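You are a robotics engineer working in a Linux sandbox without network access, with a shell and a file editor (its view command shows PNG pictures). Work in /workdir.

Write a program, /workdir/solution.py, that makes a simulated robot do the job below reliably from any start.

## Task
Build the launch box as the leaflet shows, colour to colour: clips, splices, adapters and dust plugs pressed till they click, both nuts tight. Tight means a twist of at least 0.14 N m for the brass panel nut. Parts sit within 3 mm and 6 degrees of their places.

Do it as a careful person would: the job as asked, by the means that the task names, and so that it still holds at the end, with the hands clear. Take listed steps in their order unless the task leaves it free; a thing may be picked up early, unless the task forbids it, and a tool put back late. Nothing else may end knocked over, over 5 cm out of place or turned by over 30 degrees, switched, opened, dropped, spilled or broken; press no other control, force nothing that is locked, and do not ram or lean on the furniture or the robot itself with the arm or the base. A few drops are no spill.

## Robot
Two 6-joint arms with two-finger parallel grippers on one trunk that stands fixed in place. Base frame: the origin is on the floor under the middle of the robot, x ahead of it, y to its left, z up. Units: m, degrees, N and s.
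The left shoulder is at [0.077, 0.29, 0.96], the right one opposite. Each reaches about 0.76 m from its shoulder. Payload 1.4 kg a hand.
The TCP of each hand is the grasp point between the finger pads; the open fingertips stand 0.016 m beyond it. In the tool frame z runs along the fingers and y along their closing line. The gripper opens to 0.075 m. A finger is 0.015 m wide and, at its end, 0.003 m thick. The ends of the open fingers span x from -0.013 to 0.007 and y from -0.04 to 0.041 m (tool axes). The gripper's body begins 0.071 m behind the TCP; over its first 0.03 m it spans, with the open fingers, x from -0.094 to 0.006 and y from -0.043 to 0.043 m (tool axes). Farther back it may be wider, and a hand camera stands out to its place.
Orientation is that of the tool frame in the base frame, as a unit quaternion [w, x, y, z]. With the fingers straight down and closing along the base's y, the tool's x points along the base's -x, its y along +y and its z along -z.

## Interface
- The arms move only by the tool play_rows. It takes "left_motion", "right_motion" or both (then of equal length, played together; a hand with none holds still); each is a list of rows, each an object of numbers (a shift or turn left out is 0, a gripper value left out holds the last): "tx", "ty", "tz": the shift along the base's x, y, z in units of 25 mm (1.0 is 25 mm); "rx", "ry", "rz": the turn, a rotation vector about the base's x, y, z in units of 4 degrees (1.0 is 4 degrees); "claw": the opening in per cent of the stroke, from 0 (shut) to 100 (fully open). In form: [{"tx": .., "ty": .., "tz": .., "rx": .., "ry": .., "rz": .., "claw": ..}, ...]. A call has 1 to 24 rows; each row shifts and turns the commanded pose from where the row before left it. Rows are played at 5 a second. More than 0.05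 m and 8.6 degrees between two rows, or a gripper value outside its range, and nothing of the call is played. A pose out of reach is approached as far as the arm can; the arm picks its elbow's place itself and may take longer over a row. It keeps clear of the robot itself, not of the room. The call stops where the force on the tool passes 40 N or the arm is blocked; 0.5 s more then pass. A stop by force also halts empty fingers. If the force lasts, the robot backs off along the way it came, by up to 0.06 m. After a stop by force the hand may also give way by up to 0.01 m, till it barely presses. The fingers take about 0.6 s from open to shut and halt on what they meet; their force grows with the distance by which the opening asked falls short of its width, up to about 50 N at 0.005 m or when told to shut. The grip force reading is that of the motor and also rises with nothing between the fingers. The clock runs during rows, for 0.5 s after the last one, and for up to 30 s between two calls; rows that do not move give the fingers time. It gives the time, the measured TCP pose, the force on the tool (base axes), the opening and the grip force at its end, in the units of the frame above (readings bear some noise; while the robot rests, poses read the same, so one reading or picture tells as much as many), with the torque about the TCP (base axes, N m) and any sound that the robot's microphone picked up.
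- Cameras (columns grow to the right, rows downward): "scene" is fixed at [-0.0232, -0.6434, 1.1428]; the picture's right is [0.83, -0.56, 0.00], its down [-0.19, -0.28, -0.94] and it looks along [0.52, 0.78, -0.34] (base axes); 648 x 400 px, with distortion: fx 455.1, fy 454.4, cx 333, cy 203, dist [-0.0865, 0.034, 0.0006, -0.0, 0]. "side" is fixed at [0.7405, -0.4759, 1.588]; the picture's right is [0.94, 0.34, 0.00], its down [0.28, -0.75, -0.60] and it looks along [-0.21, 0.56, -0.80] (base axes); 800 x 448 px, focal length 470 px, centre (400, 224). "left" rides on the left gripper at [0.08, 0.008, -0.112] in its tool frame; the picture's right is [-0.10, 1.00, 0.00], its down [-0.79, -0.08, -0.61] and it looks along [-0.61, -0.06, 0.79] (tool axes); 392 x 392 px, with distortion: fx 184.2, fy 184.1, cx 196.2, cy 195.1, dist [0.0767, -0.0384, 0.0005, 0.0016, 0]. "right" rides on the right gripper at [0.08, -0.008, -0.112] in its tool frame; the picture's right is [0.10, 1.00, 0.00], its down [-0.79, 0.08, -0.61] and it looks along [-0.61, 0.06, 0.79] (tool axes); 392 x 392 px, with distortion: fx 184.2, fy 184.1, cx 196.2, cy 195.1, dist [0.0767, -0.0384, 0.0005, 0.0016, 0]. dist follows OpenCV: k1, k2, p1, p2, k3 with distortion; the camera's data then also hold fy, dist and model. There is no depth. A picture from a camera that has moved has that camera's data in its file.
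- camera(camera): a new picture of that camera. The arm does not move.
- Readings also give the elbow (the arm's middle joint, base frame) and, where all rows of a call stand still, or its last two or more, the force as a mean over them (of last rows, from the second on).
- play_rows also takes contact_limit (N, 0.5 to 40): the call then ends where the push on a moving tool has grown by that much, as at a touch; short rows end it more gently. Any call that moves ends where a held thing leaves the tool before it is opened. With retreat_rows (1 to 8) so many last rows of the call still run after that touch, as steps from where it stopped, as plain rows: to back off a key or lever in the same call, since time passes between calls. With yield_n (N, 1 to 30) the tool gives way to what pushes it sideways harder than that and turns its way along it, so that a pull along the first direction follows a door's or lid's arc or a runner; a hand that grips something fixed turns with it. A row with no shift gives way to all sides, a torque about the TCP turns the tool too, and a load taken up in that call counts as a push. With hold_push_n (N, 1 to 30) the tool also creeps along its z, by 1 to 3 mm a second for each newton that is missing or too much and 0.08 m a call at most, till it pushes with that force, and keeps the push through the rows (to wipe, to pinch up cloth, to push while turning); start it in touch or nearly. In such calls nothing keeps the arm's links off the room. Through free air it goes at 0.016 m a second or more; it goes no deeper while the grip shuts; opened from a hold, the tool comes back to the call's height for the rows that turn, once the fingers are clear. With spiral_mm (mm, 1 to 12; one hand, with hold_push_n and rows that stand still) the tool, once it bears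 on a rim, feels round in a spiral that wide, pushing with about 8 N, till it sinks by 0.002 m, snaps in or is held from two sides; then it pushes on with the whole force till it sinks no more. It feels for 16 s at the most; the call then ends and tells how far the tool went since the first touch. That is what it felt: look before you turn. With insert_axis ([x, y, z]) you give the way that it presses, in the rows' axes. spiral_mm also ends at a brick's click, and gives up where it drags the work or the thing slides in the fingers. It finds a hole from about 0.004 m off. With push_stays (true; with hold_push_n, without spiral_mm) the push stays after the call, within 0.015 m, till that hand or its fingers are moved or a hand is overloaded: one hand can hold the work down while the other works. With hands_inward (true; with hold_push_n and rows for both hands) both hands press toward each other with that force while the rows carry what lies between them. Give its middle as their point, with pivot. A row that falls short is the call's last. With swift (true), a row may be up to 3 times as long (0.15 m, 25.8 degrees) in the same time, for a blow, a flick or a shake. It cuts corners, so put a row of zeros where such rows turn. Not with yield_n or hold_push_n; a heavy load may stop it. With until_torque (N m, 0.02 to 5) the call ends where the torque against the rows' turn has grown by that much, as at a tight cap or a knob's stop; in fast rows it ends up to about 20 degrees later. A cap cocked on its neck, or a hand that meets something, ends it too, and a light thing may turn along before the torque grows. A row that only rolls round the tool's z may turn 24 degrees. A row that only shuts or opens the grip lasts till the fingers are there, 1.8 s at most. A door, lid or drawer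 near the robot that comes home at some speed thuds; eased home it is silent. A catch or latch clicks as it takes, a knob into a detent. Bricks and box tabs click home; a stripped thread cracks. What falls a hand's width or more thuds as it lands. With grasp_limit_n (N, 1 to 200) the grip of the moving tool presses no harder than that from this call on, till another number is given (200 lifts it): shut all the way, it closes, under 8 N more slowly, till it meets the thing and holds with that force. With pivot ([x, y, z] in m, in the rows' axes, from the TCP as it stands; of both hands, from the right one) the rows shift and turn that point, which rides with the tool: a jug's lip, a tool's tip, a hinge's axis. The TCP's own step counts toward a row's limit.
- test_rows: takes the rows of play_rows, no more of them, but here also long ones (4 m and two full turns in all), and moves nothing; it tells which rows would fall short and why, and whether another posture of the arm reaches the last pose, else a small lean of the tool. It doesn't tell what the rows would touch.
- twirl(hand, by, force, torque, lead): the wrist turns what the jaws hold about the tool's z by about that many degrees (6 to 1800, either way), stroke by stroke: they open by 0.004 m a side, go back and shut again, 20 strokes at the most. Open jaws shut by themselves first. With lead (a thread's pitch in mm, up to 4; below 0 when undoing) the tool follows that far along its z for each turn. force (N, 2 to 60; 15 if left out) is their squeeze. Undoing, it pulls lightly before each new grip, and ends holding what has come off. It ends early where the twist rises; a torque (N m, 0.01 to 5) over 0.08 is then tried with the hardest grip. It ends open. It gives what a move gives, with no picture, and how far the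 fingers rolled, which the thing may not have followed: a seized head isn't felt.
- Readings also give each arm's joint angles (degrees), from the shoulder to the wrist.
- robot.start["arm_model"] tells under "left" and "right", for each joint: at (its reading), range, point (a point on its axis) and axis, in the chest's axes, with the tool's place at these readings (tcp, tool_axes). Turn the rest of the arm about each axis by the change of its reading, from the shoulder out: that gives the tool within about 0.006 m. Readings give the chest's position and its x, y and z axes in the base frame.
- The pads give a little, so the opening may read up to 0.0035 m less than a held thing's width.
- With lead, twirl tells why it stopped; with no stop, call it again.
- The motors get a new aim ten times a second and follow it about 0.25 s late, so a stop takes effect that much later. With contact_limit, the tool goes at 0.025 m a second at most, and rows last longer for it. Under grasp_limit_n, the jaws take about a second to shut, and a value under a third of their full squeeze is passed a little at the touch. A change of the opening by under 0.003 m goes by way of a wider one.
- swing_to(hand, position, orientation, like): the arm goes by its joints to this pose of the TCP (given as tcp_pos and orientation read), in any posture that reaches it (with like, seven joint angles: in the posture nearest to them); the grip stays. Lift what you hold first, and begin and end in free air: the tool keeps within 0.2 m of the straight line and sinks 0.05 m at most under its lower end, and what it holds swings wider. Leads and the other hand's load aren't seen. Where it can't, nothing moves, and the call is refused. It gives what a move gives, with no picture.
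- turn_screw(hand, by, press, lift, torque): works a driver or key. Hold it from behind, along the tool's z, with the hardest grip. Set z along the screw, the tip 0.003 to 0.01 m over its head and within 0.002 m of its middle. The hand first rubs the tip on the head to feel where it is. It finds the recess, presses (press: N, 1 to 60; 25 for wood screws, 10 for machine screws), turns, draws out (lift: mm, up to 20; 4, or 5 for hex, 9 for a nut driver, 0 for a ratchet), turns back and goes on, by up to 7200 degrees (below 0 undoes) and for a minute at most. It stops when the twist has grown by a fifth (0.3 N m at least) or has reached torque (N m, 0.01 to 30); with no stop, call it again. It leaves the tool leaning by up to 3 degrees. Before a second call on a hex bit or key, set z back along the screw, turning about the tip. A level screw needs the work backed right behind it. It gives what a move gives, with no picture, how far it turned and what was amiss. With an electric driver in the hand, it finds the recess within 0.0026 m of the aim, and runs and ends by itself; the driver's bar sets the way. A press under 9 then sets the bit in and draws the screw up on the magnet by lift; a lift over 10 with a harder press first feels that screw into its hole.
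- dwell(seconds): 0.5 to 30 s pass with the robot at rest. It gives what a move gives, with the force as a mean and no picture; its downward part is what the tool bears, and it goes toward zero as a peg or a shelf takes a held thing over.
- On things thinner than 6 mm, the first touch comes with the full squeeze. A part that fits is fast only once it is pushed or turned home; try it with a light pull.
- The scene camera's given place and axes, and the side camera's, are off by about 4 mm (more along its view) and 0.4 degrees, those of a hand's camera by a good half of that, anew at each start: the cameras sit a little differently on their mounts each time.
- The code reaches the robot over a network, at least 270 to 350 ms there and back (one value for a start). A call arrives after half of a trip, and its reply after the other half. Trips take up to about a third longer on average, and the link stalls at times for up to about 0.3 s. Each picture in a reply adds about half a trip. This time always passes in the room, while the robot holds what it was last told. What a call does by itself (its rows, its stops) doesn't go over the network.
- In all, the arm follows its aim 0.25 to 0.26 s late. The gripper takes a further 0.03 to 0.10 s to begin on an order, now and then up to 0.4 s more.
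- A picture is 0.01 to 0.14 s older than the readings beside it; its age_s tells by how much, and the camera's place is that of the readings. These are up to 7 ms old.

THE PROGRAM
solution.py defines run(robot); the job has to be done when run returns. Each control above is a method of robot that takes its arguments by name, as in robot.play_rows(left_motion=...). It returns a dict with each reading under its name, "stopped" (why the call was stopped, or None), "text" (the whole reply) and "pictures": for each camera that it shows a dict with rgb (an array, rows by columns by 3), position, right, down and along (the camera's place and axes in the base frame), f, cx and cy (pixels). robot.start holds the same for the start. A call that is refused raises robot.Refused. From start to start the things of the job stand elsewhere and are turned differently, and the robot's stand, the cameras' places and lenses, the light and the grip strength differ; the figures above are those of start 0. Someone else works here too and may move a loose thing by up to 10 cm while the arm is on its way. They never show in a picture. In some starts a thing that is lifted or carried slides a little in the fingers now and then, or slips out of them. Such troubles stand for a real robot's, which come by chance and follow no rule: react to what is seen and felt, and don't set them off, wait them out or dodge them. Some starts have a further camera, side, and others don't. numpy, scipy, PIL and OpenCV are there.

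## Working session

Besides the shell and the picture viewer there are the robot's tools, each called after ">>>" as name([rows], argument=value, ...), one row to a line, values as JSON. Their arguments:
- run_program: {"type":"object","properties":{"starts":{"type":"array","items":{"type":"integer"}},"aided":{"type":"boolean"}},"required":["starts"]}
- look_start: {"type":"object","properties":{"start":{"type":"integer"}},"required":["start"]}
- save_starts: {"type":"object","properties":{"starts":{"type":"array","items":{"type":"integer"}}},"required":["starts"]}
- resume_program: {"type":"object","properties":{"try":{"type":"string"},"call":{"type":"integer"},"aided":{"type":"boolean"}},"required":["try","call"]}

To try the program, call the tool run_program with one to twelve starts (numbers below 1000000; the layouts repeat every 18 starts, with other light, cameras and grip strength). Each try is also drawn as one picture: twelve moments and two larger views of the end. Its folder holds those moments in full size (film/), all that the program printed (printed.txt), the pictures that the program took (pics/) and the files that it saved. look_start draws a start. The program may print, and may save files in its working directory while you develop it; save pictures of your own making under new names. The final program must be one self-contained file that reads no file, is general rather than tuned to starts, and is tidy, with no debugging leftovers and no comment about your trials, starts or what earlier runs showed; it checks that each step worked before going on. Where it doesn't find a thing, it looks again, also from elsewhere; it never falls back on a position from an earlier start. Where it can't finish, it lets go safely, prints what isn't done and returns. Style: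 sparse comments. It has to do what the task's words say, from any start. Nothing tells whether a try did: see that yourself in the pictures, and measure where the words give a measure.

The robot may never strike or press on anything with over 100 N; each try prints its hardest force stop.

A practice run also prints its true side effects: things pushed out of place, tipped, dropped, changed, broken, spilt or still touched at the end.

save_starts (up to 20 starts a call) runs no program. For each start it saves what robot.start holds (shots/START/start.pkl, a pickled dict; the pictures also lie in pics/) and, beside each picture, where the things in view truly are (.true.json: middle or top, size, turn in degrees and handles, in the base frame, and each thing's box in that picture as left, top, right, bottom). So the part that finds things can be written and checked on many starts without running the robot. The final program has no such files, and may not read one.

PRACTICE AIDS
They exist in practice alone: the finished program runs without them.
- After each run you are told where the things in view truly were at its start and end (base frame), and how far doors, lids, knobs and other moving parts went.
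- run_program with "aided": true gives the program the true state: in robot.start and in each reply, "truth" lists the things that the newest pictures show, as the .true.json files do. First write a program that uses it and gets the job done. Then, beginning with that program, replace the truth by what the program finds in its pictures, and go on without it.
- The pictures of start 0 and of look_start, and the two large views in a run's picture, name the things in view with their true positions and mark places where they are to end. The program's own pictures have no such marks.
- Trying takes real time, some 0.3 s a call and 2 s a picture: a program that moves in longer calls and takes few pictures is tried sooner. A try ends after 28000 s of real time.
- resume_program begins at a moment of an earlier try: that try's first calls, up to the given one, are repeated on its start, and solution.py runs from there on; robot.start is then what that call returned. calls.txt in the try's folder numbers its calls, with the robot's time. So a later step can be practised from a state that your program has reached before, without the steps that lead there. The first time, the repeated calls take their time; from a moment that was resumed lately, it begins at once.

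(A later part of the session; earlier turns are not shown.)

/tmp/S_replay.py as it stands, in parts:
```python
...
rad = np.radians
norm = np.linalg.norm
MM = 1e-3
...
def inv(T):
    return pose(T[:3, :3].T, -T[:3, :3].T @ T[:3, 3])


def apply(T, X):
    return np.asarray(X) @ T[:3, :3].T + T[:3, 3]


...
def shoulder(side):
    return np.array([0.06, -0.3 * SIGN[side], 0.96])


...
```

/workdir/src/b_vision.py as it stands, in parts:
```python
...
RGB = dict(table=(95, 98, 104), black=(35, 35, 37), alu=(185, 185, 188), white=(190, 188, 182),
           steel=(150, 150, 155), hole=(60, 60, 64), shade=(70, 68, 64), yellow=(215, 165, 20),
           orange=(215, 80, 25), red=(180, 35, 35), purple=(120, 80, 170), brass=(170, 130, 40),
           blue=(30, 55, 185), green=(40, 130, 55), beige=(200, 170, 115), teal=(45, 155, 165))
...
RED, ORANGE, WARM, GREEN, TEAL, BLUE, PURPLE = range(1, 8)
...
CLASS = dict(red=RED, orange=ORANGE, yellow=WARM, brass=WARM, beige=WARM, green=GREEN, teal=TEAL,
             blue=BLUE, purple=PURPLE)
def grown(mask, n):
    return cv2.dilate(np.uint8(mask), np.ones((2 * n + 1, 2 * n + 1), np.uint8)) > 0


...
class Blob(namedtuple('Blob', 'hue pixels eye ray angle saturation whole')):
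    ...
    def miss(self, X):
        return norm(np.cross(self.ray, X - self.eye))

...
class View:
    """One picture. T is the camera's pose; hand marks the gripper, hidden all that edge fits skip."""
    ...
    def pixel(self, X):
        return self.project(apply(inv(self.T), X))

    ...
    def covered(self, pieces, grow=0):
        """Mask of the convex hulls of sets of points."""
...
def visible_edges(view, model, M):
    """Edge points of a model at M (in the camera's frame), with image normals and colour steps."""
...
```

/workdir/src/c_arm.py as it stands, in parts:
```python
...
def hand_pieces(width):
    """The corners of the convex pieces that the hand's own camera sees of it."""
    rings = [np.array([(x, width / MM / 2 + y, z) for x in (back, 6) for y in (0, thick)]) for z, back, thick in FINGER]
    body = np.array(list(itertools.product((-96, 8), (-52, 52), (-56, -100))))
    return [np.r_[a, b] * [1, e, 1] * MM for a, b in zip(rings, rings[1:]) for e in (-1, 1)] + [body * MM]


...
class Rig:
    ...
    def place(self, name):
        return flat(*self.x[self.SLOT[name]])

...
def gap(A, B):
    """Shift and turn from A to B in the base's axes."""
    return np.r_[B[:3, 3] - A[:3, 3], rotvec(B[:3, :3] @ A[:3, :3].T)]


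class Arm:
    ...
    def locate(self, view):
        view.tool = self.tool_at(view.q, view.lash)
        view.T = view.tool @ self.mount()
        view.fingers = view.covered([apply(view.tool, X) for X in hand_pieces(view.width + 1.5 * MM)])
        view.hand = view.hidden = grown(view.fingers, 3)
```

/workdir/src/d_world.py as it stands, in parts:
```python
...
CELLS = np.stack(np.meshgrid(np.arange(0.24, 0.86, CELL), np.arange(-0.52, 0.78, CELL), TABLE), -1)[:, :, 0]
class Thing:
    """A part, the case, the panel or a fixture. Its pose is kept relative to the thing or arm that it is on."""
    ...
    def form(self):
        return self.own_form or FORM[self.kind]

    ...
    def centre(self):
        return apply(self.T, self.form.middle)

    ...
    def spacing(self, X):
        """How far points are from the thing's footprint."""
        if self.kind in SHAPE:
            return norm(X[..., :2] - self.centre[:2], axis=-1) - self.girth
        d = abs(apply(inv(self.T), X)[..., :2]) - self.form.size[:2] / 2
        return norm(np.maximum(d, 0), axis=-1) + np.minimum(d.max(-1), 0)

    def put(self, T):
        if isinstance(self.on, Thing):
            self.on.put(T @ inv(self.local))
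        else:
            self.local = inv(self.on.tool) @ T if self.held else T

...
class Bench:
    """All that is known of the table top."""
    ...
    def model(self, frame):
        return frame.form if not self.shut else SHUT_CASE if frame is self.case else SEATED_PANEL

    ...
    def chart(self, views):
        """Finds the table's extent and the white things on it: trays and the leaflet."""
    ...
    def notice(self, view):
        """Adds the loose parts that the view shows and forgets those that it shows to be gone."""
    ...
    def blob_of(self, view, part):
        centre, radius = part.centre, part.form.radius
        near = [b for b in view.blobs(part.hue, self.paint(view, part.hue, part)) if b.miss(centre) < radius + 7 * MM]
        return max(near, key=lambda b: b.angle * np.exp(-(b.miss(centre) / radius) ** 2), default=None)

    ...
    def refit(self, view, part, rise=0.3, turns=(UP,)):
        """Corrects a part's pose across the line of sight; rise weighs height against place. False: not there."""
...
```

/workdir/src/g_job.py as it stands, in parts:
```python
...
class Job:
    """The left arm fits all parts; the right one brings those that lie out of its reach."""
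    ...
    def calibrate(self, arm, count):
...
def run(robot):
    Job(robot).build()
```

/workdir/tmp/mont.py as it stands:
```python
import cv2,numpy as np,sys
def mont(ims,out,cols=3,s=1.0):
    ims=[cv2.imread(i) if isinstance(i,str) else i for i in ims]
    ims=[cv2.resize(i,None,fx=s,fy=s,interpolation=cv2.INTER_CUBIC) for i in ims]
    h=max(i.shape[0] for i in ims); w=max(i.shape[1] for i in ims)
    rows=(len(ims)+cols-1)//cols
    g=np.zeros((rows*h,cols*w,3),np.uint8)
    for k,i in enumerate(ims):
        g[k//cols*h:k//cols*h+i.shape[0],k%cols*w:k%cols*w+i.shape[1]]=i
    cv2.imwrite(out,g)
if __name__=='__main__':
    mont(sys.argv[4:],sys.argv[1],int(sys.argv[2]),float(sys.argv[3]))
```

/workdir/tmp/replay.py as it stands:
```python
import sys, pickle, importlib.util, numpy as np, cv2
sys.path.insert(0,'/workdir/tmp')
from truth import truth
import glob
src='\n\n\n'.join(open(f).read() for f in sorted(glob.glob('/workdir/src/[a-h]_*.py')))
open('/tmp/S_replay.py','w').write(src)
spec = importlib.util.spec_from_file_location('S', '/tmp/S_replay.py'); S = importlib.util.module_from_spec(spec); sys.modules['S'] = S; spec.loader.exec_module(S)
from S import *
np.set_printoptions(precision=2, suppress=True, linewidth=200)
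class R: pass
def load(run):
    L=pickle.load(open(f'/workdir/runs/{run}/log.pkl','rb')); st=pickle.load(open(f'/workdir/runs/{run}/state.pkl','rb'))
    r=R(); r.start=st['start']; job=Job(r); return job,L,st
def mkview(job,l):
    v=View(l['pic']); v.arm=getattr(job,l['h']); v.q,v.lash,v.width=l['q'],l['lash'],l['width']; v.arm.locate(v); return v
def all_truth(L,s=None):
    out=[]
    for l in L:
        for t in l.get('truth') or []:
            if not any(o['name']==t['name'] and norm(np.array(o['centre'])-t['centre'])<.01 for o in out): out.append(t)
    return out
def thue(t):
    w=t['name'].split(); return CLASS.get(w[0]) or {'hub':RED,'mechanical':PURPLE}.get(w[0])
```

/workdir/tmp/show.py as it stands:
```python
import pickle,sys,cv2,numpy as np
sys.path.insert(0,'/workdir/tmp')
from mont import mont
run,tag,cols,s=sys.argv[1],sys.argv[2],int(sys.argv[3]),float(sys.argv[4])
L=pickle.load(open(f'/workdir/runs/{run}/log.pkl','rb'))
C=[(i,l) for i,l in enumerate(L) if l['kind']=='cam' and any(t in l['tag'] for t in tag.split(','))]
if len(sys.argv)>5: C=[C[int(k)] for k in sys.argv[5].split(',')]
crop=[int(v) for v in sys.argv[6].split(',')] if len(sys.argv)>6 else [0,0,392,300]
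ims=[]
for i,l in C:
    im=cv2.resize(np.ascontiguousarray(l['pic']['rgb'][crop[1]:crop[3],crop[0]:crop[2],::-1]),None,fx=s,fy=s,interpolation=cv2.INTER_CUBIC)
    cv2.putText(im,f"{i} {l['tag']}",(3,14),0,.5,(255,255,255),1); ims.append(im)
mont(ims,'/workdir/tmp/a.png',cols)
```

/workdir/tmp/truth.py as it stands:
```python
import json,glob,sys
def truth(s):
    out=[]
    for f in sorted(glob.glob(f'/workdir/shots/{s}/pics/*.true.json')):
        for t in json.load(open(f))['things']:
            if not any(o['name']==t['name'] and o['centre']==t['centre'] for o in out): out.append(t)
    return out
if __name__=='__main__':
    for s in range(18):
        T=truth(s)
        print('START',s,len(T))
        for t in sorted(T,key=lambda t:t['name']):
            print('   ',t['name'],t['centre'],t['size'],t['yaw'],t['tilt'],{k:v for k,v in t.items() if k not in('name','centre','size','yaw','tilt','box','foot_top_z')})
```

View /workdir/tmp/a.png

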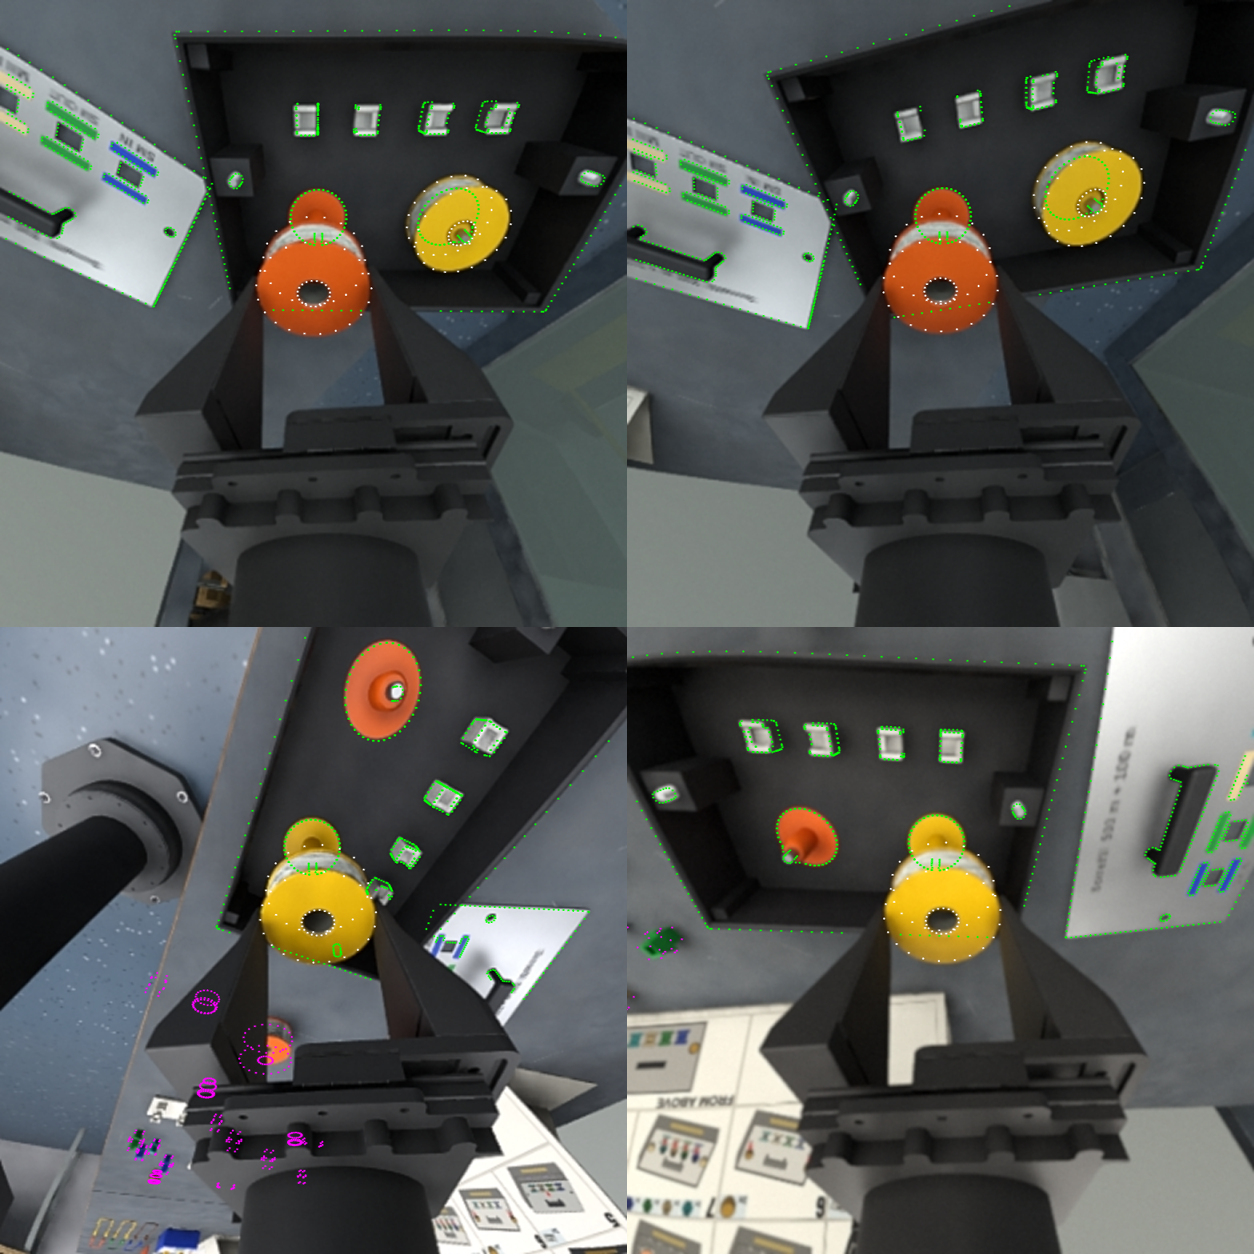

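```bash
cd /workdir; cat >> tmp/replay.py <<'P'
class Stub(Arm):
    def __init__(s, tool): s._t = tool; s.load = None
    tool = property(lambda s: s._t)
def logs(run): return pickle.load(open(f'/workdir/runs/{run}/log.pkl','rb'))
def scene(l):
    v = View(l['pic']); v.T, v.tool, v.width = l['T'], l['tool'], l['width']
    v.fingers = v.covered([apply(v.tool, X) for X in hand_pieces(v.width + 1.5 * MM)]); v.hand = v.hidden = grown(v.fingers, 3)
    b = Bench(); arm = Stub(v.tool); v.arm = arm
    for kind, hue, T, on in l['things']:
        t = getattr(b, kind) if kind in ('case', 'panel') else Thing(kind, hue); t.known = True
        if kind not in ('case', 'panel'): b.parts.append(t)
        t.on = arm if on == 'held' else getattr(b, on) if on else None
        t.local = T if t.on is None else inv(v.tool if on == 'held' else t.on.T) @ T
        if on == 'held': arm.load = t
    return b, v, arm
U6 = np.repeat([MM, rad(1)], 3)
P
cat > tmp/t30.py <<'P'
from replay import *
_fp = S.fit_part
def fp(*a, **k):
    o = _fp(*a, **k); print('   cost %.3f' % o[1], end=' '); return o
S.fit_part = fp
for s in (2, 3, 8, 12):
    L = logs(f'025_start{s}')
    for i, l in enumerate(L):
        if l['tag'].endswith('slid'):
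            b, v, arm = scene(l); p = arm.load; before = p.local; bl = b.blob_of(v, p)
            print(s, i, l['tag'], 'whole', bl.whole, 'miss %.1f' % (bl.miss(p.centre) / MM), end=' ')
            ok = b.refit(v, p, rise=3, turns=[v.tool[:3, 1]]); print(ok, gap(before, p.local) / U6, 'mid', (apply(p.local, p.form.middle) - apply(before, p.form.middle)) / MM)
P
cd tmp; python3 t30.py | head -40
```

```text
2 56 yellow spool slid whole False miss 4.9    cost 0.015 True [1.13 0.19 0.76 0.   4.41 0.  ] mid [0.13 0.19 0.79]
2 64 orange spool slid whole False miss 4.2    cost 0.015 True [ 1.26 -0.03  1.16 -0.    4.57  0.  ] mid [ 0.22 -0.03  1.19]
2 65 orange spool slid whole False miss 2.7    cost 0.022 True [-0.25 -0.01 -0.21  0.   -0.9  -0.  ] mid [-0.05 -0.01 -0.22]
2 71 orange spool slid whole False miss 4.4    cost 0.014 True [ 1.26 -0.13  1.1  -0.    4.52  0.  ] mid [ 0.23 -0.13  1.14]
2 72 orange spool slid whole False miss 2.7    cost 0.024 True [-0.28  0.   -0.22 -0.   -1.   -0.  ] mid [-0.05  0.   -0.23]
2 78 orange spool slid whole False miss 4.3    cost 0.014 True [ 1.15  0.05  1.08 -0.    4.22  0.  ] mid [0.2  0.05 1.1 ]
2 79 orange spool slid whole False miss 4.1    cost 0.026 True [-0.3   0.02 -0.34  0.   -0.98 -0.  ] mid [-0.08  0.02 -0.35]
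2 85 orange spool slid whole False miss 4.0    cost 0.014 True [ 1.24 -0.05  1.18 -0.    4.4   0.  ] mid [ 0.25 -0.05  1.22]
2 86 orange spool slid whole False miss 2.5    cost 0.021 True [-0.23 -0.03 -0.22  0.   -0.8   0.  ] mid [-0.05 -0.03 -0.23]
2 92 orange spool slid whole False miss 3.8    cost 0.014 True [ 1.21  0.05  1.17 -0.    4.36  0.  ] mid [0.22 0.05 1.2 ]
2 93 orange spool slid whole False miss 2.7    cost 0.022 True [-0.17 -0.06 -0.15  0.   -0.59 -0.  ] mid [-0.03 -0.06 -0.16]
2 99 orange spool slid whole False miss 3.7    cost 0.015 True [ 1.16  0.04  1.16 -0.    4.08  0.  ] mid [0.23 0.04 1.19]
2 100 orange spool slid whole False miss 4.0    cost 0.026 True [-0.18 -0.04 -0.25 -0.   -0.56 -0.  ] mid [-0.05 -0.04 -0.26]
3 53 yellow spool slid whole False miss 3.9    cost 0.013 True [ 1.17 -0.16  1.01  0.    4.29  0.  ] mid [ 0.2  -0.16  1.05]
3 54 yellow spool slid whole False miss 1.3    cost 0.013 True [-0.04 -0.01  0.03  0.   -0.23 -0.  ] mid [ 0.01 -0.01  0.03]
3 60 yellow spool slid whole False miss 4.7    cost 0.012 True [ 0.97 -0.12  0.83  0.    3.61  0.  ] mid [ 0.15 -0.12  0.85]
3 69 orange spool slid whole False miss 4.6    cost 0.019 True [ 1.22 -0.22  0.92  0.    4.52 -0.  ] mid [ 0.2  -0.22  0.97]
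3 70 orange spool slid whole False miss 2.6    cost 0.021 True [-0.33  0.29 -0.15  0.   -1.2  -0.  ] mid [-0.06  0.29 -0.17]
3 76 orange spool slid whole False miss 5.0    cost 0.017 True [ 1.33 -0.27  1.16 -0.    4.9  -0.  ] mid [ 0.22 -0.27  1.2 ]
3 77 orange spool slid whole False miss 4.5    cost 0.022 True [-0.41  0.15 -0.19 -0.   -1.56 -0.  ] mid [-0.05  0.15 -0.21]
3 83 orange spool slid whole False miss 5.1    cost 0.018 True [ 1.21 -0.22  1.1   0.    4.35 -0.  ] mid [ 0.22 -0.22  1.14]
3 84 orange spool slid whole False miss 4.2    cost 0.024 True [-0.24  0.03 -0.13 -0.   -0.9   0.  ] mid [-0.03  0.03 -0.14]
3 90 orange spool slid whole False miss 4.5    cost 0.021 True [ 1.26 -0.23  1.07 -0.    4.6   0.  ] mid [ 0.22 -0.23  1.11]
3 91 orange spool slid whole False miss 2.7    cost 0.021 True [-0.32  0.21 -0.1   0.   -1.24  0.  ] mid [-0.04  0.21 -0.12]
3 97 orange spool slid whole False miss 5.0    cost 0.019 True [ 1.21 -0.22  1.08  0.    4.47  0.  ] mid [ 0.2  -0.22  1.11]
3 98 orange spool slid whole False miss 4.5    cost 0.023 True [-0.29  0.12 -0.14 -0.   -1.1  -0.  ] mid [-0.04  0.12 -0.15]
8 44  slid whole False miss 0.6    cost 0.021 True [ 0.9   0.07  0.73 -0.    3.36  0.  ] mid [0.13 0.07 0.76]
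8 62 yellow spool slid whole False miss 3.7    cost 0.011 True [ 1.39 -0.02  1.14  0.    5.1   0.  ] mid [ 0.23 -0.02  1.19]
8 63 yellow spool slid whole False miss 1.3    cost 0.015 True [-0.23  0.12 -0.14 -0.   -0.79 -0.  ] mid [-0.05  0.12 -0.15]
8 69 yellow spool slid whole False miss 3.4    cost 0.011 True [ 1.43 -0.08  1.31 -0.    5.11  0.  ] mid [ 0.27 -0.08  1.37]
8 70 yellow spool slid whole False miss 1.2    cost 0.018 True [-0.22  0.14 -0.11  0.   -0.79  0.  ] mid [-0.04  0.14 -0.12]
8 76 yellow spool slid whole False miss 4.0    cost 0.011 True [ 1.46 -0.08  1.28  0.    5.26  0.  ] mid [ 0.26 -0.08  1.34]
8 77 yellow spool slid whole False miss 1.4    cost 0.015 True [-0.27  0.14 -0.12 -0.   -0.98 -0.  ] mid [-0.05  0.14 -0.14]
8 83 yellow spool slid whole False miss 3.8    cost 0.011 True [ 1.46 -0.12  1.42  0.    5.16  0.  ] mid [ 0.29 -0.12  1.47]
8 84 yellow spool slid whole False miss 1.6    cost 0.015 True [-0.3   0.14 -0.19 -0.   -1.05 -0.  ] mid [-0.06  0.14 -0.21]
8 90 yellow spool slid whole False miss 3.9    cost 0.011 True [ 1.43 -0.05  1.47 -0.    5.04 -0.  ] mid [ 0.29 -0.05  1.52]
8 91 yellow spool slid whole False miss 1.8    cost 0.015 True [-0.16  0.07 -0.09  0.   -0.58 -0.  ] mid [-0.03  0.07 -0.1 ]
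8 97 yellow spool slid whole False miss 3.3    cost 0.011 True [ 1.39 -0.17  1.32  0.    4.91 -0.  ] mid [ 0.28 -0.17  1.37]
8 98 yellow spool slid whole False miss 1.5    cost 0.017 True [-0.3   0.18 -0.3   0.   -0.91  0.  ] mid [-0.09  0.18 -0.31]
12 48 yellow spool slid whole False miss 3.7    cost 0.012 True [ 1.02 -0.13  0.37 -0.    4.07  0.  ] mid [ 0.09 -0.13  0.41]
```

```bash
cd /workdir/tmp; python3 t30.py | grep '^12'; tail -n 12 ../runs/025_start12/calls.txt | cut -c1-200; python3 show.py 025_start12 take,slid,inspect 4 0.8 -8,-7,-6,-5,-4,-3,-2,-1; ls ../runs/025_start12/film
```

```text
12 48 yellow spool slid whole False miss 3.7    cost 0.012 True [ 1.02 -0.13  0.37 -0.    4.07  0.  ] mid [ 0.09 -0.13  0.41]
12 58 orange spool slid whole False miss 3.8    cost 0.014 True [ 1.26 -0.17  1.05 -0.    4.56  0.  ] mid [ 0.22 -0.17  1.08]
12 59 orange spool slid whole False miss 4.3    cost 0.025 True [-0.25  0.09 -0.19 -0.   -0.87  0.  ] mid [-0.06  0.09 -0.21]
12 65 orange spool slid whole False miss 4.6    cost 0.020 True [ 1.4  -0.38  1.07 -0.    5.2  -0.  ] mid [ 0.22 -0.38  1.11]
12 66 orange spool slid whole False miss 4.0    cost 0.025 True [-0.3   0.17 -0.04 -0.   -1.2  -0.  ] mid [-0.03  0.17 -0.06]
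12 72 orange spool slid whole False miss 4.3    cost 0.016 True [ 1.13  0.03  1.03  0.    4.17 -0.  ] mid [0.18 0.03 1.05]
12 73 orange spool slid whole False miss 4.3    cost 0.025 True [-0.2  -0.   -0.19  0.   -0.7   0.  ] mid [-0.04 -0.   -0.2 ]
12 79 orange spool slid whole False miss 3.9    cost 0.018 True [ 1.11 -0.03  1.14  0.    3.98  0.  ] mid [ 0.2  -0.03  1.16]
12 80 orange spool slid whole False miss 4.3    cost 0.029 True [ 0.  0.  0.  0. -0.  0.] mid [ 0.  0. -0.]
12 86 orange spool slid whole False miss 4.6    cost 0.020 True [ 1.53 -0.44  1.19  0.    5.64  0.  ] mid [ 0.25 -0.44  1.24]
12 87 orange spool slid whole False miss 4.1    cost 0.025 True [-0.54  0.36 -0.28 -0.   -1.92 -0.  ] mid [-0.11  0.36 -0.32]
302 468.9 s camera
303 470.1 s swing_to
304 471.2 s swing_to
305 473.0 s play_rows
306 473.4 s camera
307 475.2 s play_rows
308 478.2 s play_rows
309 479.2 s swing_to
310 480.3 s play_rows
311 481.3 s swing_to
312 482.6 s play_rows
313 484.2 s play_rows
00_0s.png
01_27s.png
02_55s.png
03_78s.png
04_106s.png
05_140s.png
06_174s.png
07_220s.png
08_275s.png
09_323s.png
10_404s.png
11_484s.png
```

View /workdir/runs/025_start12/film.png

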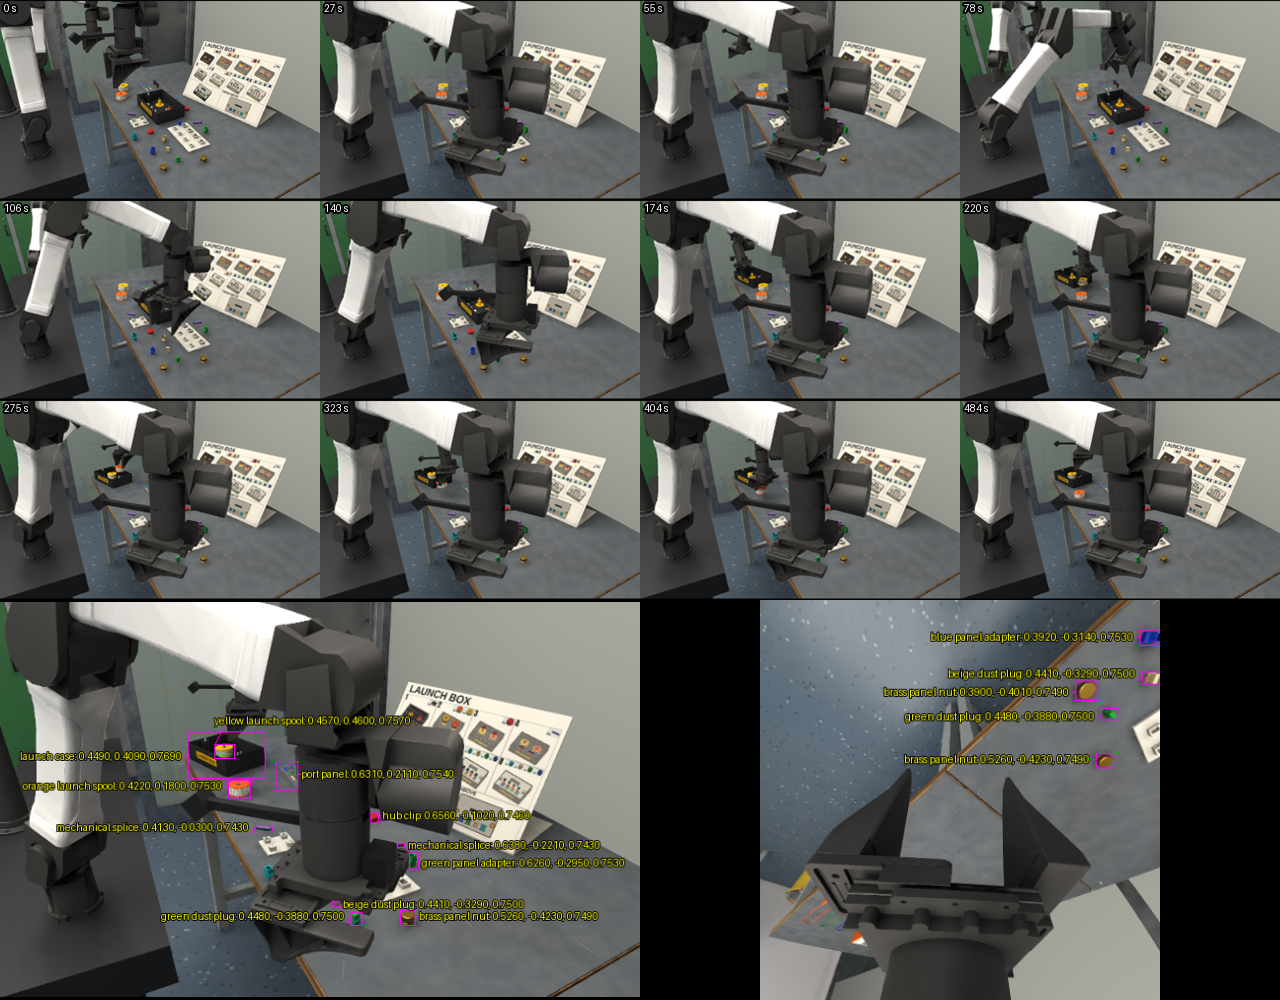

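```bash
cd /workdir/tmp; cat > t31.py <<'P'
from replay import *
from mont import mont
def plan_image(b, extra=()):
    k = 1500; img = np.zeros((int(.7 * k), int(1.36 * k), 3), np.uint8)
    def px(X): X = np.asarray(X); return np.int32(np.stack([(.8 - X[..., 1]) * k, (.9 - X[..., 0]) * k], -1))
    for c, d in zip(CELLS.reshape(-1, 3), b.inland.ravel()):
        if d > 0: cv2.circle(img, tuple(px(c)), 5, (70, 70, 70), -1)
    for t in list(b.things) + list(extra):
        col = RGB.get(next((k_ for k_ in CLASS if CLASS[k_] == t.hue), ''), (255, 255, 255))[::-1]
        cv2.polylines(img, [cv2.convexHull(px(t.hull))], True, col, 2); cv2.putText(img, t.kind, tuple(px(t.centre)), 0, .6, (255, 255, 255), 1)
    for r in (.33, .45, .62): cv2.circle(img, tuple(px(shoulder('left'))), int(r * k), (0, 120, 0), 1)
    return img
if __name__ == '__main__':
    ims = []
    for s in (2, 3, 5, 8, 12, 15):
        L = logs(f'025_start{s}'); n = next(i for i, l in enumerate(L) if 'things' in l and len(l['things']) > 5)
        b = scene(L[n])[0]; views = [scene(l)[1] for l in L[:n]]; b.chart(views); ims.append(plan_image(b))
    mont(ims, 'a.png', 2, .38)
P
python3 t31.py
```

```text
(no output)
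```

View /workdir/tmp/a.png

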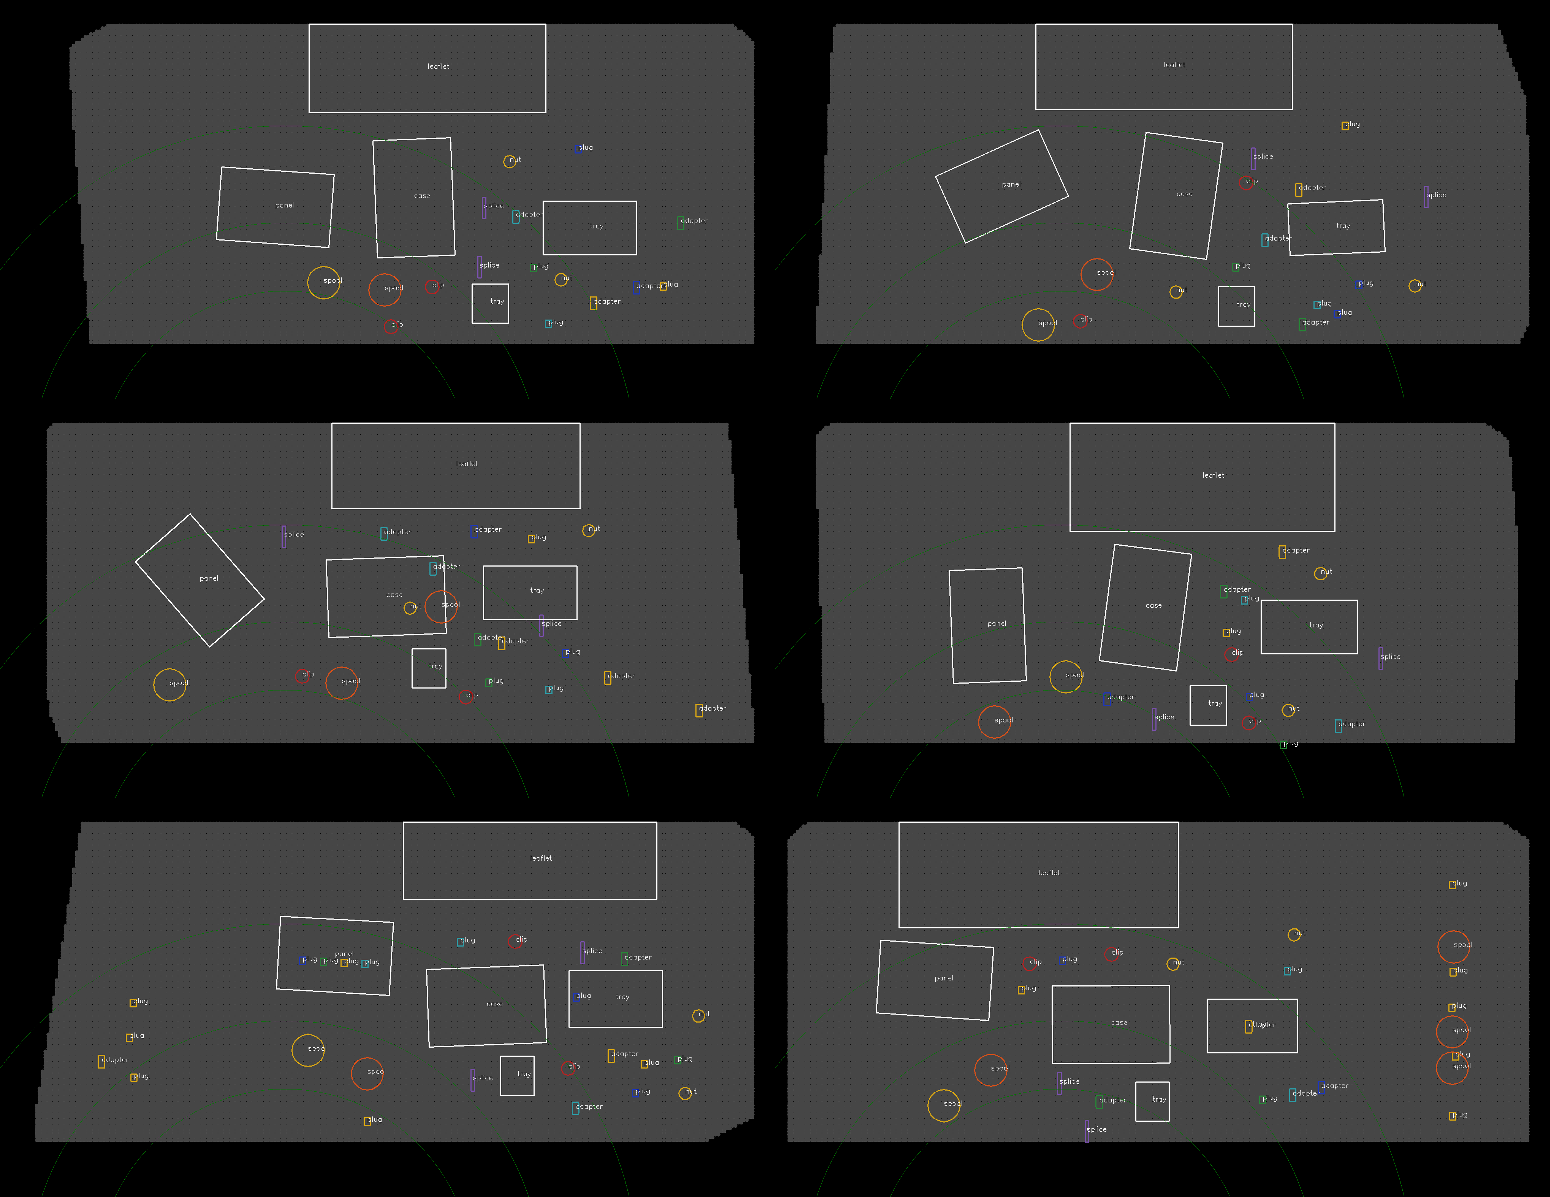

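```bash
cd /workdir/tmp; cat >> replay.py <<'P'
def resurvey(run, verbose=False):
    s = int(run.split('start')[1]); r = R(); r.start = pickle.load(open(f'/workdir/shots/{s}/start.pkl', 'rb')); job = Job(r); b = job.bench; views = []
    L = logs(run); n = next((i for i, l in enumerate(L) if 'things' in l and len(l['things']) > 5), len(L))
    for i, l in enumerate(L[:n]):
        v = mkview(job, l); ok = b.calibrate(v); views.append(v)
        if verbose: print(i, l['h'], l['tag'], ok, [(k, round(sc, 2)) for k, M, sc in l.get('spot', [])])
    for v in views: v.arm.locate(v)
    for f in b.frames: f.put(job.rig.place(f.kind))
    b.chart(views)
    for i, v in enumerate(views):
        old = list(b.parts); b.notice(v)
        for p in b.parts:
            if p not in old: p.born = i
    return job, views, L
def overlay(b, view, k=2):
    img = cv2.resize(np.uint8(view.rgb), None, fx=k, fy=k, interpolation=cv2.INTER_CUBIC)
    def dots(uv, c):
        for u, v in (uv + .5) * k - .5: cv2.circle(img, (int(u * 16), int(v * 16)), 10, c, -1, cv2.LINE_AA, 4)
    for f in b.frames:
        try: dots(view.pixel(apply(f.T, visible_edges(view, b.model(f), inv(view.T) @ f.T)[0])), (0, 255, 0))
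        except Exception: pass
    for p in b.parts:
        if (p.centre - view.T[:3, 3]) @ view.T[:3, 2] > .03: dots(view.pixel(p.hull), (255, 255, 255) if p.on else (255, 0, 255))
    return img[..., ::-1].copy()
P
cat > t32.py <<'P'
from replay import *
from mont import mont
ims = []
for s in (5, 12):
    job, views, L = resurvey(f'025_start{s}', s == 5); T = all_truth(L); b = job.bench; show = []
    for p in b.parts:
        d = min([norm(np.array(t['centre'])[:2] - p.centre[:2]) for t in T if thue(t) == p.hue or 'nut' in t['name'] and p.hue == WARM] + [9])
        if d > .02 and (p.hue != TEAL or min(f.spacing(p.centre) for f in b.frames) < 0): print(s, p.kind, p.hue, p.centre, 'born', p.born, 'blobs', len(p.blobs)); show.append(p.born)
    ims += [overlay(b, views[i]) for i in sorted(set(show))[:3]]
mont(ims, 'a.png', 3, .62)
P
python3 t32.py
```

```text
0 left  look_at True [('case', 0.0), ('panel', np.float64(0.93))]
1 left  look_at True [('case', np.float64(0.9)), ('panel', np.float64(0.8))]
2 left  look_at False [('case', 0.0), ('panel', 0.0)]
3 left  look_at True [('case', np.float64(0.91)), ('panel', 0.0)]
4 left  look_at False [('case', 0.0), ('panel', np.float64(0.45))]
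5 left  look_at True [('case', 0.0), ('panel', np.float64(0.93))]
6 left  look_at True [('case', np.float64(0.64)), ('panel', 0.0)]
7 left  look_at True [('case', np.float64(0.88)), ('panel', 0.0)]
8 left  look_at True [('case', np.float64(0.69)), ('panel', 0.0)]
9 left  look_at True [('case', np.float64(0.45)), ('panel', np.float64(0.65))]
10 left  look_at False [('case', 0.0), ('panel', 0.0)]
11 left  look_at True [('case', 0.0), ('panel', np.float64(0.85))]
12 left  look_at True [('case', np.float64(0.83)), ('panel', np.float64(0.99))]
13 left  look_at True [('case', np.float64(0.77)), ('panel', 0.0)]
14 left  calibrate True [('case', np.float64(0.75)), ('panel', 0.0)]
15 left  calibrate True [('case', np.float64(0.7)), ('panel', 0.0)]
16 left  calibrate True [('case', np.float64(0.88)), ('panel', 0.0)]
17 left  calibrate True [('case', np.float64(0.92)), ('panel', 0.0)]
18 left  calibrate True [('case', np.float64(0.83)), ('panel', np.float64(0.82))]
19 left  calibrate True [('case', np.float64(0.87)), ('panel', np.float64(0.8))]
20 left  calibrate True [('case', np.float64(0.87)), ('panel', np.float64(0.24))]
21 right  look_at False [('case', np.float64(0.4)), ('panel', 0.0)]
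22 right  look_at False [('case', np.float64(0.91)), ('panel', np.float64(0.57))]
23 right  look_at False [('case', np.float64(0.14)), ('panel', np.float64(0.15))]
24 right  look_at True [('case', np.float64(0.88)), ('panel', np.float64(0.86))]
25 right  look_at True [('case', np.float64(0.9)), ('panel', 0.0)]
26 right  look_at False [('case', np.float64(0.6)), ('panel', np.float64(0.66))]
27 right  look_at False [('case', 0.0), ('panel', 0.0)]
28 right  look_at False [('case', 0.0), ('panel', 0.0)]
29 right  look_at True [('case', np.float64(0.92)), ('panel', 0.0)]
30 right  look_at True [('case', np.float64(0.92)), ('panel', np.float64(0.75))]
31 right  look_at False [('case', np.float64(0.23)), ('panel', np.float64(0.83))]
32 right  look_at False [('case', 0.0), ('panel', 0.0)]
33 right  look_at True [('case', np.float64(0.92)), ('panel', np.float64(0.69))]
34 right  calibrate True [('case', np.float64(0.9)), ('panel', 0.0)]
35 right  calibrate True [('case', np.float64(0.91)), ('panel', 0.0)]
36 right  calibrate False [('case', np.float64(0.18)), ('panel', np.float64(0.1))]
37 right  calibrate False [('case', np.float64(0.15)), ('panel', np.float64(0.08))]
38 right  calibrate False [('case', np.float64(0.8)), ('panel', np.float64(0.35))]
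39 right  calibrate False [('case', np.float64(0.9)), ('panel', 0.0)]
40 right  calibrate True [('case', np.float64(0.93)), ('panel', np.float64(0.86))]
41 right  calibrate True [('case', np.float64(0.83)), ('panel', np.float64(0.78))]
42 left  look_at True [('case', np.float64(0.77)), ('panel', np.float64(0.98))]
43 left  look_at True [('case', np.float64(0.85)), ('panel', np.float64(0.85))]
44 left  look_at True [('case', np.float64(0.9)), ('panel', 0.0)]
45 left  look_at True [('case', 0.0), ('panel', np.float64(0.88))]
46 left  look_at True [('case', np.float64(0.72)), ('panel', 0.0)]
47 left  look_at True [('case', np.float64(0.88)), ('panel', 0.0)]
48 left  look_at True [('case', np.float64(0.95)), ('panel', np.float64(0.61))]
49 left  look_at False [('case', 0.0), ('panel', np.float64(0.21))]
50 left  look_at True [('case', np.float64(0.14)), ('panel', np.float64(0.94))]
51 left  look_at True [('case', np.float64(0.86)), ('panel', np.float64(0.42))]
52 left  look_at False [('case', np.float64(0.28)), ('panel', 0.0)]
53 left  look_at True [('case', np.float64(0.97)), ('panel', np.float64(0.91))]
54 left  calibrate True [('case', np.float64(0.86)), ('panel', 0.0)]
55 left  calibrate True [('case', np.float64(0.96)), ('panel', 0.0)]
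56 left  calibrate True [('case', np.float64(0.9)), ('panel', np.float64(0.73))]
57 left  calibrate True [('case', np.float64(0.89)), ('panel', np.float64(0.45))]
58 left  calibrate True [('case', np.float64(0.94)), ('panel', 0.0)]
59 left  calibrate True [('case', np.float64(0.82)), ('panel', 0.0)]
60 left  calibrate True [('case', np.float64(0.81)), ('panel', 0.0)]
61 right  look_at False [('case', np.float64(0.55)), ('panel', 0.0)]
62 right  look_at False [('case', np.float64(0.89)), ('panel', np.float64(0.5))]
63 right  look_at True [('case', np.float64(0.95)), ('panel', np.float64(0.35))]
64 right  look_at False [('case', np.float64(0.19)), ('panel', np.float64(0.36))]
65 right  look_at False [('case', np.float64(0.72)), ('panel', np.float64(0.75))]
66 right  look_at False [('case', np.float64(0.87)), ('panel', np.float64(0.9))]
67 right  look_at False [('case', 0.0), ('panel', 0.0)]
68 right  look_at True [('case', np.float64(0.92)), ('panel', np.float64(0.85))]
69 right  look_at True [('case', np.float64(0.92)), ('panel', 0.0)]
70 right  look_at False [('case', np.float64(0.95)), ('panel', 0.0)]
71 right  look_at False [('case', 0.0), ('panel', 0.0)]
72 right  look_at True [('case', np.float64(0.9)), ('panel', 0.0)]
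73 right  look_at False [('case', np.float64(0.02)), ('panel', 0.0)]
74 right  calibrate False [('case', np.float64(0.93)), ('panel', 0.0)]
75 right  calibrate True [('case', np.float64(0.89)), ('panel', 0.0)]
76 right  calibrate True [('case', np.float64(0.96)), ('panel', np.float64(0.84))]
77 left  look_at True [('case', np.float64(0.75)), ('panel', np.float64(0.98))]
78 left  look_at True [('case', np.float64(0.87)), ('panel', np.float64(0.85))]
79 left  look_at True [('case', np.float64(0.83)), ('panel', 0.0)]
80 left  look_at True [('case', 0.0), ('panel', np.float64(0.88))]
81 left  look_at True [('case', np.float64(0.7)), ('panel', 0.0)]
82 left  look_at True [('case', np.float64(0.88)), ('panel', 0.0)]
83 left  look_at True [('case', np.float64(0.96)), ('panel', np.float64(0.62))]
84 left  look_at False [('case', 0.0), ('panel', np.float64(0.23))]
85 left  look_at True [('case', 0.0), ('panel', np.float64(0.91))]
86 left  look_at True [('case', np.float64(0.87)), ('panel', np.float64(0.86))]
87 left  look_at False [('case', np.float64(0.28)), ('panel', 0.0)]
88 left  look_at True [('case', np.float64(0.96)), ('panel', np.float64(0.94))]
89 left  calibrate True [('case', np.float64(0.84)), ('panel', np.float64(0.65))]
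90 left  calibrate True [('case', np.float64(0.84)), ('panel', 0.0)]
91 left  calibrate True [('case', np.float64(0.88)), ('panel', np.float64(0.61))]
92 left  calibrate True [('case', np.float64(0.82)), ('panel', np.float64(0.53))]
93 left  calibrate True [('case', np.float64(0.93)), ('panel', 0.0)]
94 left  calibrate True [('case', np.float64(0.84)), ('panel', 0.0)]
95 left  calibrate True [('case', np.float64(0.88)), ('panel', 0.0)]
96 right  look_at False [('case', np.float64(0.31)), ('panel', 0.0)]
97 right  look_at False [('case', np.float64(0.87)), ('panel', np.float64(0.53))]
98 right  look_at True [('case', np.float64(0.96)), ('panel', 0.0)]
99 right  look_at False [('case', np.float64(0.56)), ('panel', np.float64(0.36))]
100 right  look_at False [('case', np.float64(0.83)), ('panel', np.float64(0.75))]
101 right  look_at False [('case', np.float64(0.92)), ('panel', np.float64(0.86))]
102 right  look_at True [('case', np.float64(0.9)), ('panel', np.float64(0.5))]
103 right  look_at False [('case', 0.0), ('panel', 0.0)]
104 right  look_at True [('case', np.float64(0.88)), ('panel', 0.0)]
105 right  look_at False [('case', np.float64(0.12)), ('panel', 0.0)]
106 right  look_at False [('case', 0.0), ('panel', 0.0)]
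107 right  look_at True [('case', np.float64(0.63)), ('panel', 0.0)]
108 right  look_at True [('case', np.float64(0.89)), ('panel', np.float64(0.79))]
109 right  calibrate False [('case', np.float64(0.12)), ('panel', 0.0)]
110 left  look_at True [('case', np.float64(0.77)), ('panel', np.float64(0.97))]
111 left  look_at True [('case', np.float64(0.88)), ('panel', np.float64(0.85))]
112 left  look_at True [('case', np.float64(0.81)), ('panel', 0.0)]
113 left  look_at True [('case', 0.0), ('panel', np.float64(0.91))]
114 left  look_at True [('case', np.float64(0.73)), ('panel', 0.0)]
115 left  look_at True [('case', np.float64(0.88)), ('panel', np.float64(0.92))]
116 left  look_at True [('case', np.float64(0.9)), ('panel', np.float64(0.91))]
117 left  look_at False [('case', 0.0), ('panel', np.float64(0.26))]
118 left  look_at True [('case', np.float64(0.95)), ('panel', np.float64(0.75))]
119 left  look_at False [('case', 0.0), ('panel', 0.0)]
120 left  look_at False [('case', np.float64(0.3)), ('panel', 0.0)]
121 left  look_at True [('case', 0.0), ('panel', np.float64(0.99))]
122 left  calibrate True [('case', np.float64(0.89)), ('panel', 0.0)]
123 left  calibrate True [('case', np.float64(0.91)), ('panel', np.float64(0.96))]
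124 left  calibrate True [('case', np.float64(0.93)), ('panel', 0.0)]
125 left  calibrate True [('case', np.float64(0.91)), ('panel', 0.0)]
126 left  calibrate True [('case', np.float64(0.87)), ('panel', 0.0)]
127 left  calibrate True [('case', np.float64(0.84)), ('panel', 0.0)]
128 left  calibrate True [('case', np.float64(0.83)), ('panel', 0.0)]
129 right  look_at False [('case', np.float64(0.25)), ('panel', 0.0)]
130 right  look_at False [('case', np.float64(0.88)), ('panel', np.float64(0.5))]
131 right  look_at True [('case', np.float64(0.94)), ('panel', np.float64(0.45))]
132 right  look_at False [('case', np.float64(0.19)), ('panel', np.float64(0.34))]
133 right  look_at False [('case', np.float64(0.72)), ('panel', np.float64(0.54))]
134 right  look_at False [('case', np.float64(0.9)), ('panel', np.float64(0.85))]
135 right  look_at False [('case', 0.0), ('panel', 0.0)]
136 right  look_at True [('case', np.float64(0.88)), ('panel', np.float64(0.83))]
137 right  look_at True [('case', np.float64(0.94)), ('panel', 0.0)]
138 right  look_at False [('case', np.float64(0.94)), ('panel', 0.0)]
139 right  look_at False [('case', 0.0), ('panel', 0.0)]
140 right  look_at False [('case', np.float64(0.52)), ('panel', 0.0)]
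141 right  look_at True [('case', np.float64(0.93)), ('panel', 0.0)]
142 right  calibrate True [('case', np.float64(0.91)), ('panel', np.float64(0.77))]
143 right  calibrate True [('case', np.float64(0.89)), ('panel', np.float64(0.75))]
144 right  calibrate True [('case', np.float64(0.92)), ('panel', np.float64(0.77))]
145 right  calibrate True [('case', np.float64(0.87)), ('panel', np.float64(0.7))]
146 right  calibrate True [('case', np.float64(0.84)), ('panel', 0.0)]
147 right  calibrate True [('case', np.float64(0.88)), ('panel', 0.0)]
148 right  calibrate True [('case', np.float64(0.93)), ('panel', 0.0)]
5 spool 2 [0.54 0.06 0.73] born 36 blobs 4
5 spool 3 [0.53 0.15 0.73] born 36 blobs 6
5 splice 7 [0.59 0.23 0.75] born 36 blobs 1
5 spool 2 [0.59 0.1  0.77] born 37 blobs 2
5 nut 3 [0.58 0.18 0.78] born 37 blobs 2
5 spool 2 [0.42 0.18 0.73] born 38 blobs 10
5 nut 3 [0.54 0.09 0.75] born 64 blobs 2
5 adapter 5 [0.61 0.04 0.76] born 64 blobs 3
5 adapter 3 [ 0.35 -0.42  0.74] born 70 blobs 3
12 plug 3 [0.54 0.57 0.76] born 1 blobs 2
12 plug 3 [0.48 0.57 0.78] born 4 blobs 2
12 plug 3 [0.61 0.2  0.75] born 7 blobs 1
12 plug 4 [0.61 0.23 0.75] born 7 blobs 1
12 plug 5 [0.61 0.16 0.75] born 7 blobs 1
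12 plug 6 [0.61 0.27 0.75] born 7 blobs 1
12 adapter 3 [0.44 0.62 0.75] born 8 blobs 1
12 plug 3 [0.41 0.57 0.75] born 8 blobs 1
12 plug 3 [0.33 0.16 0.75] born 9 blobs 2
```

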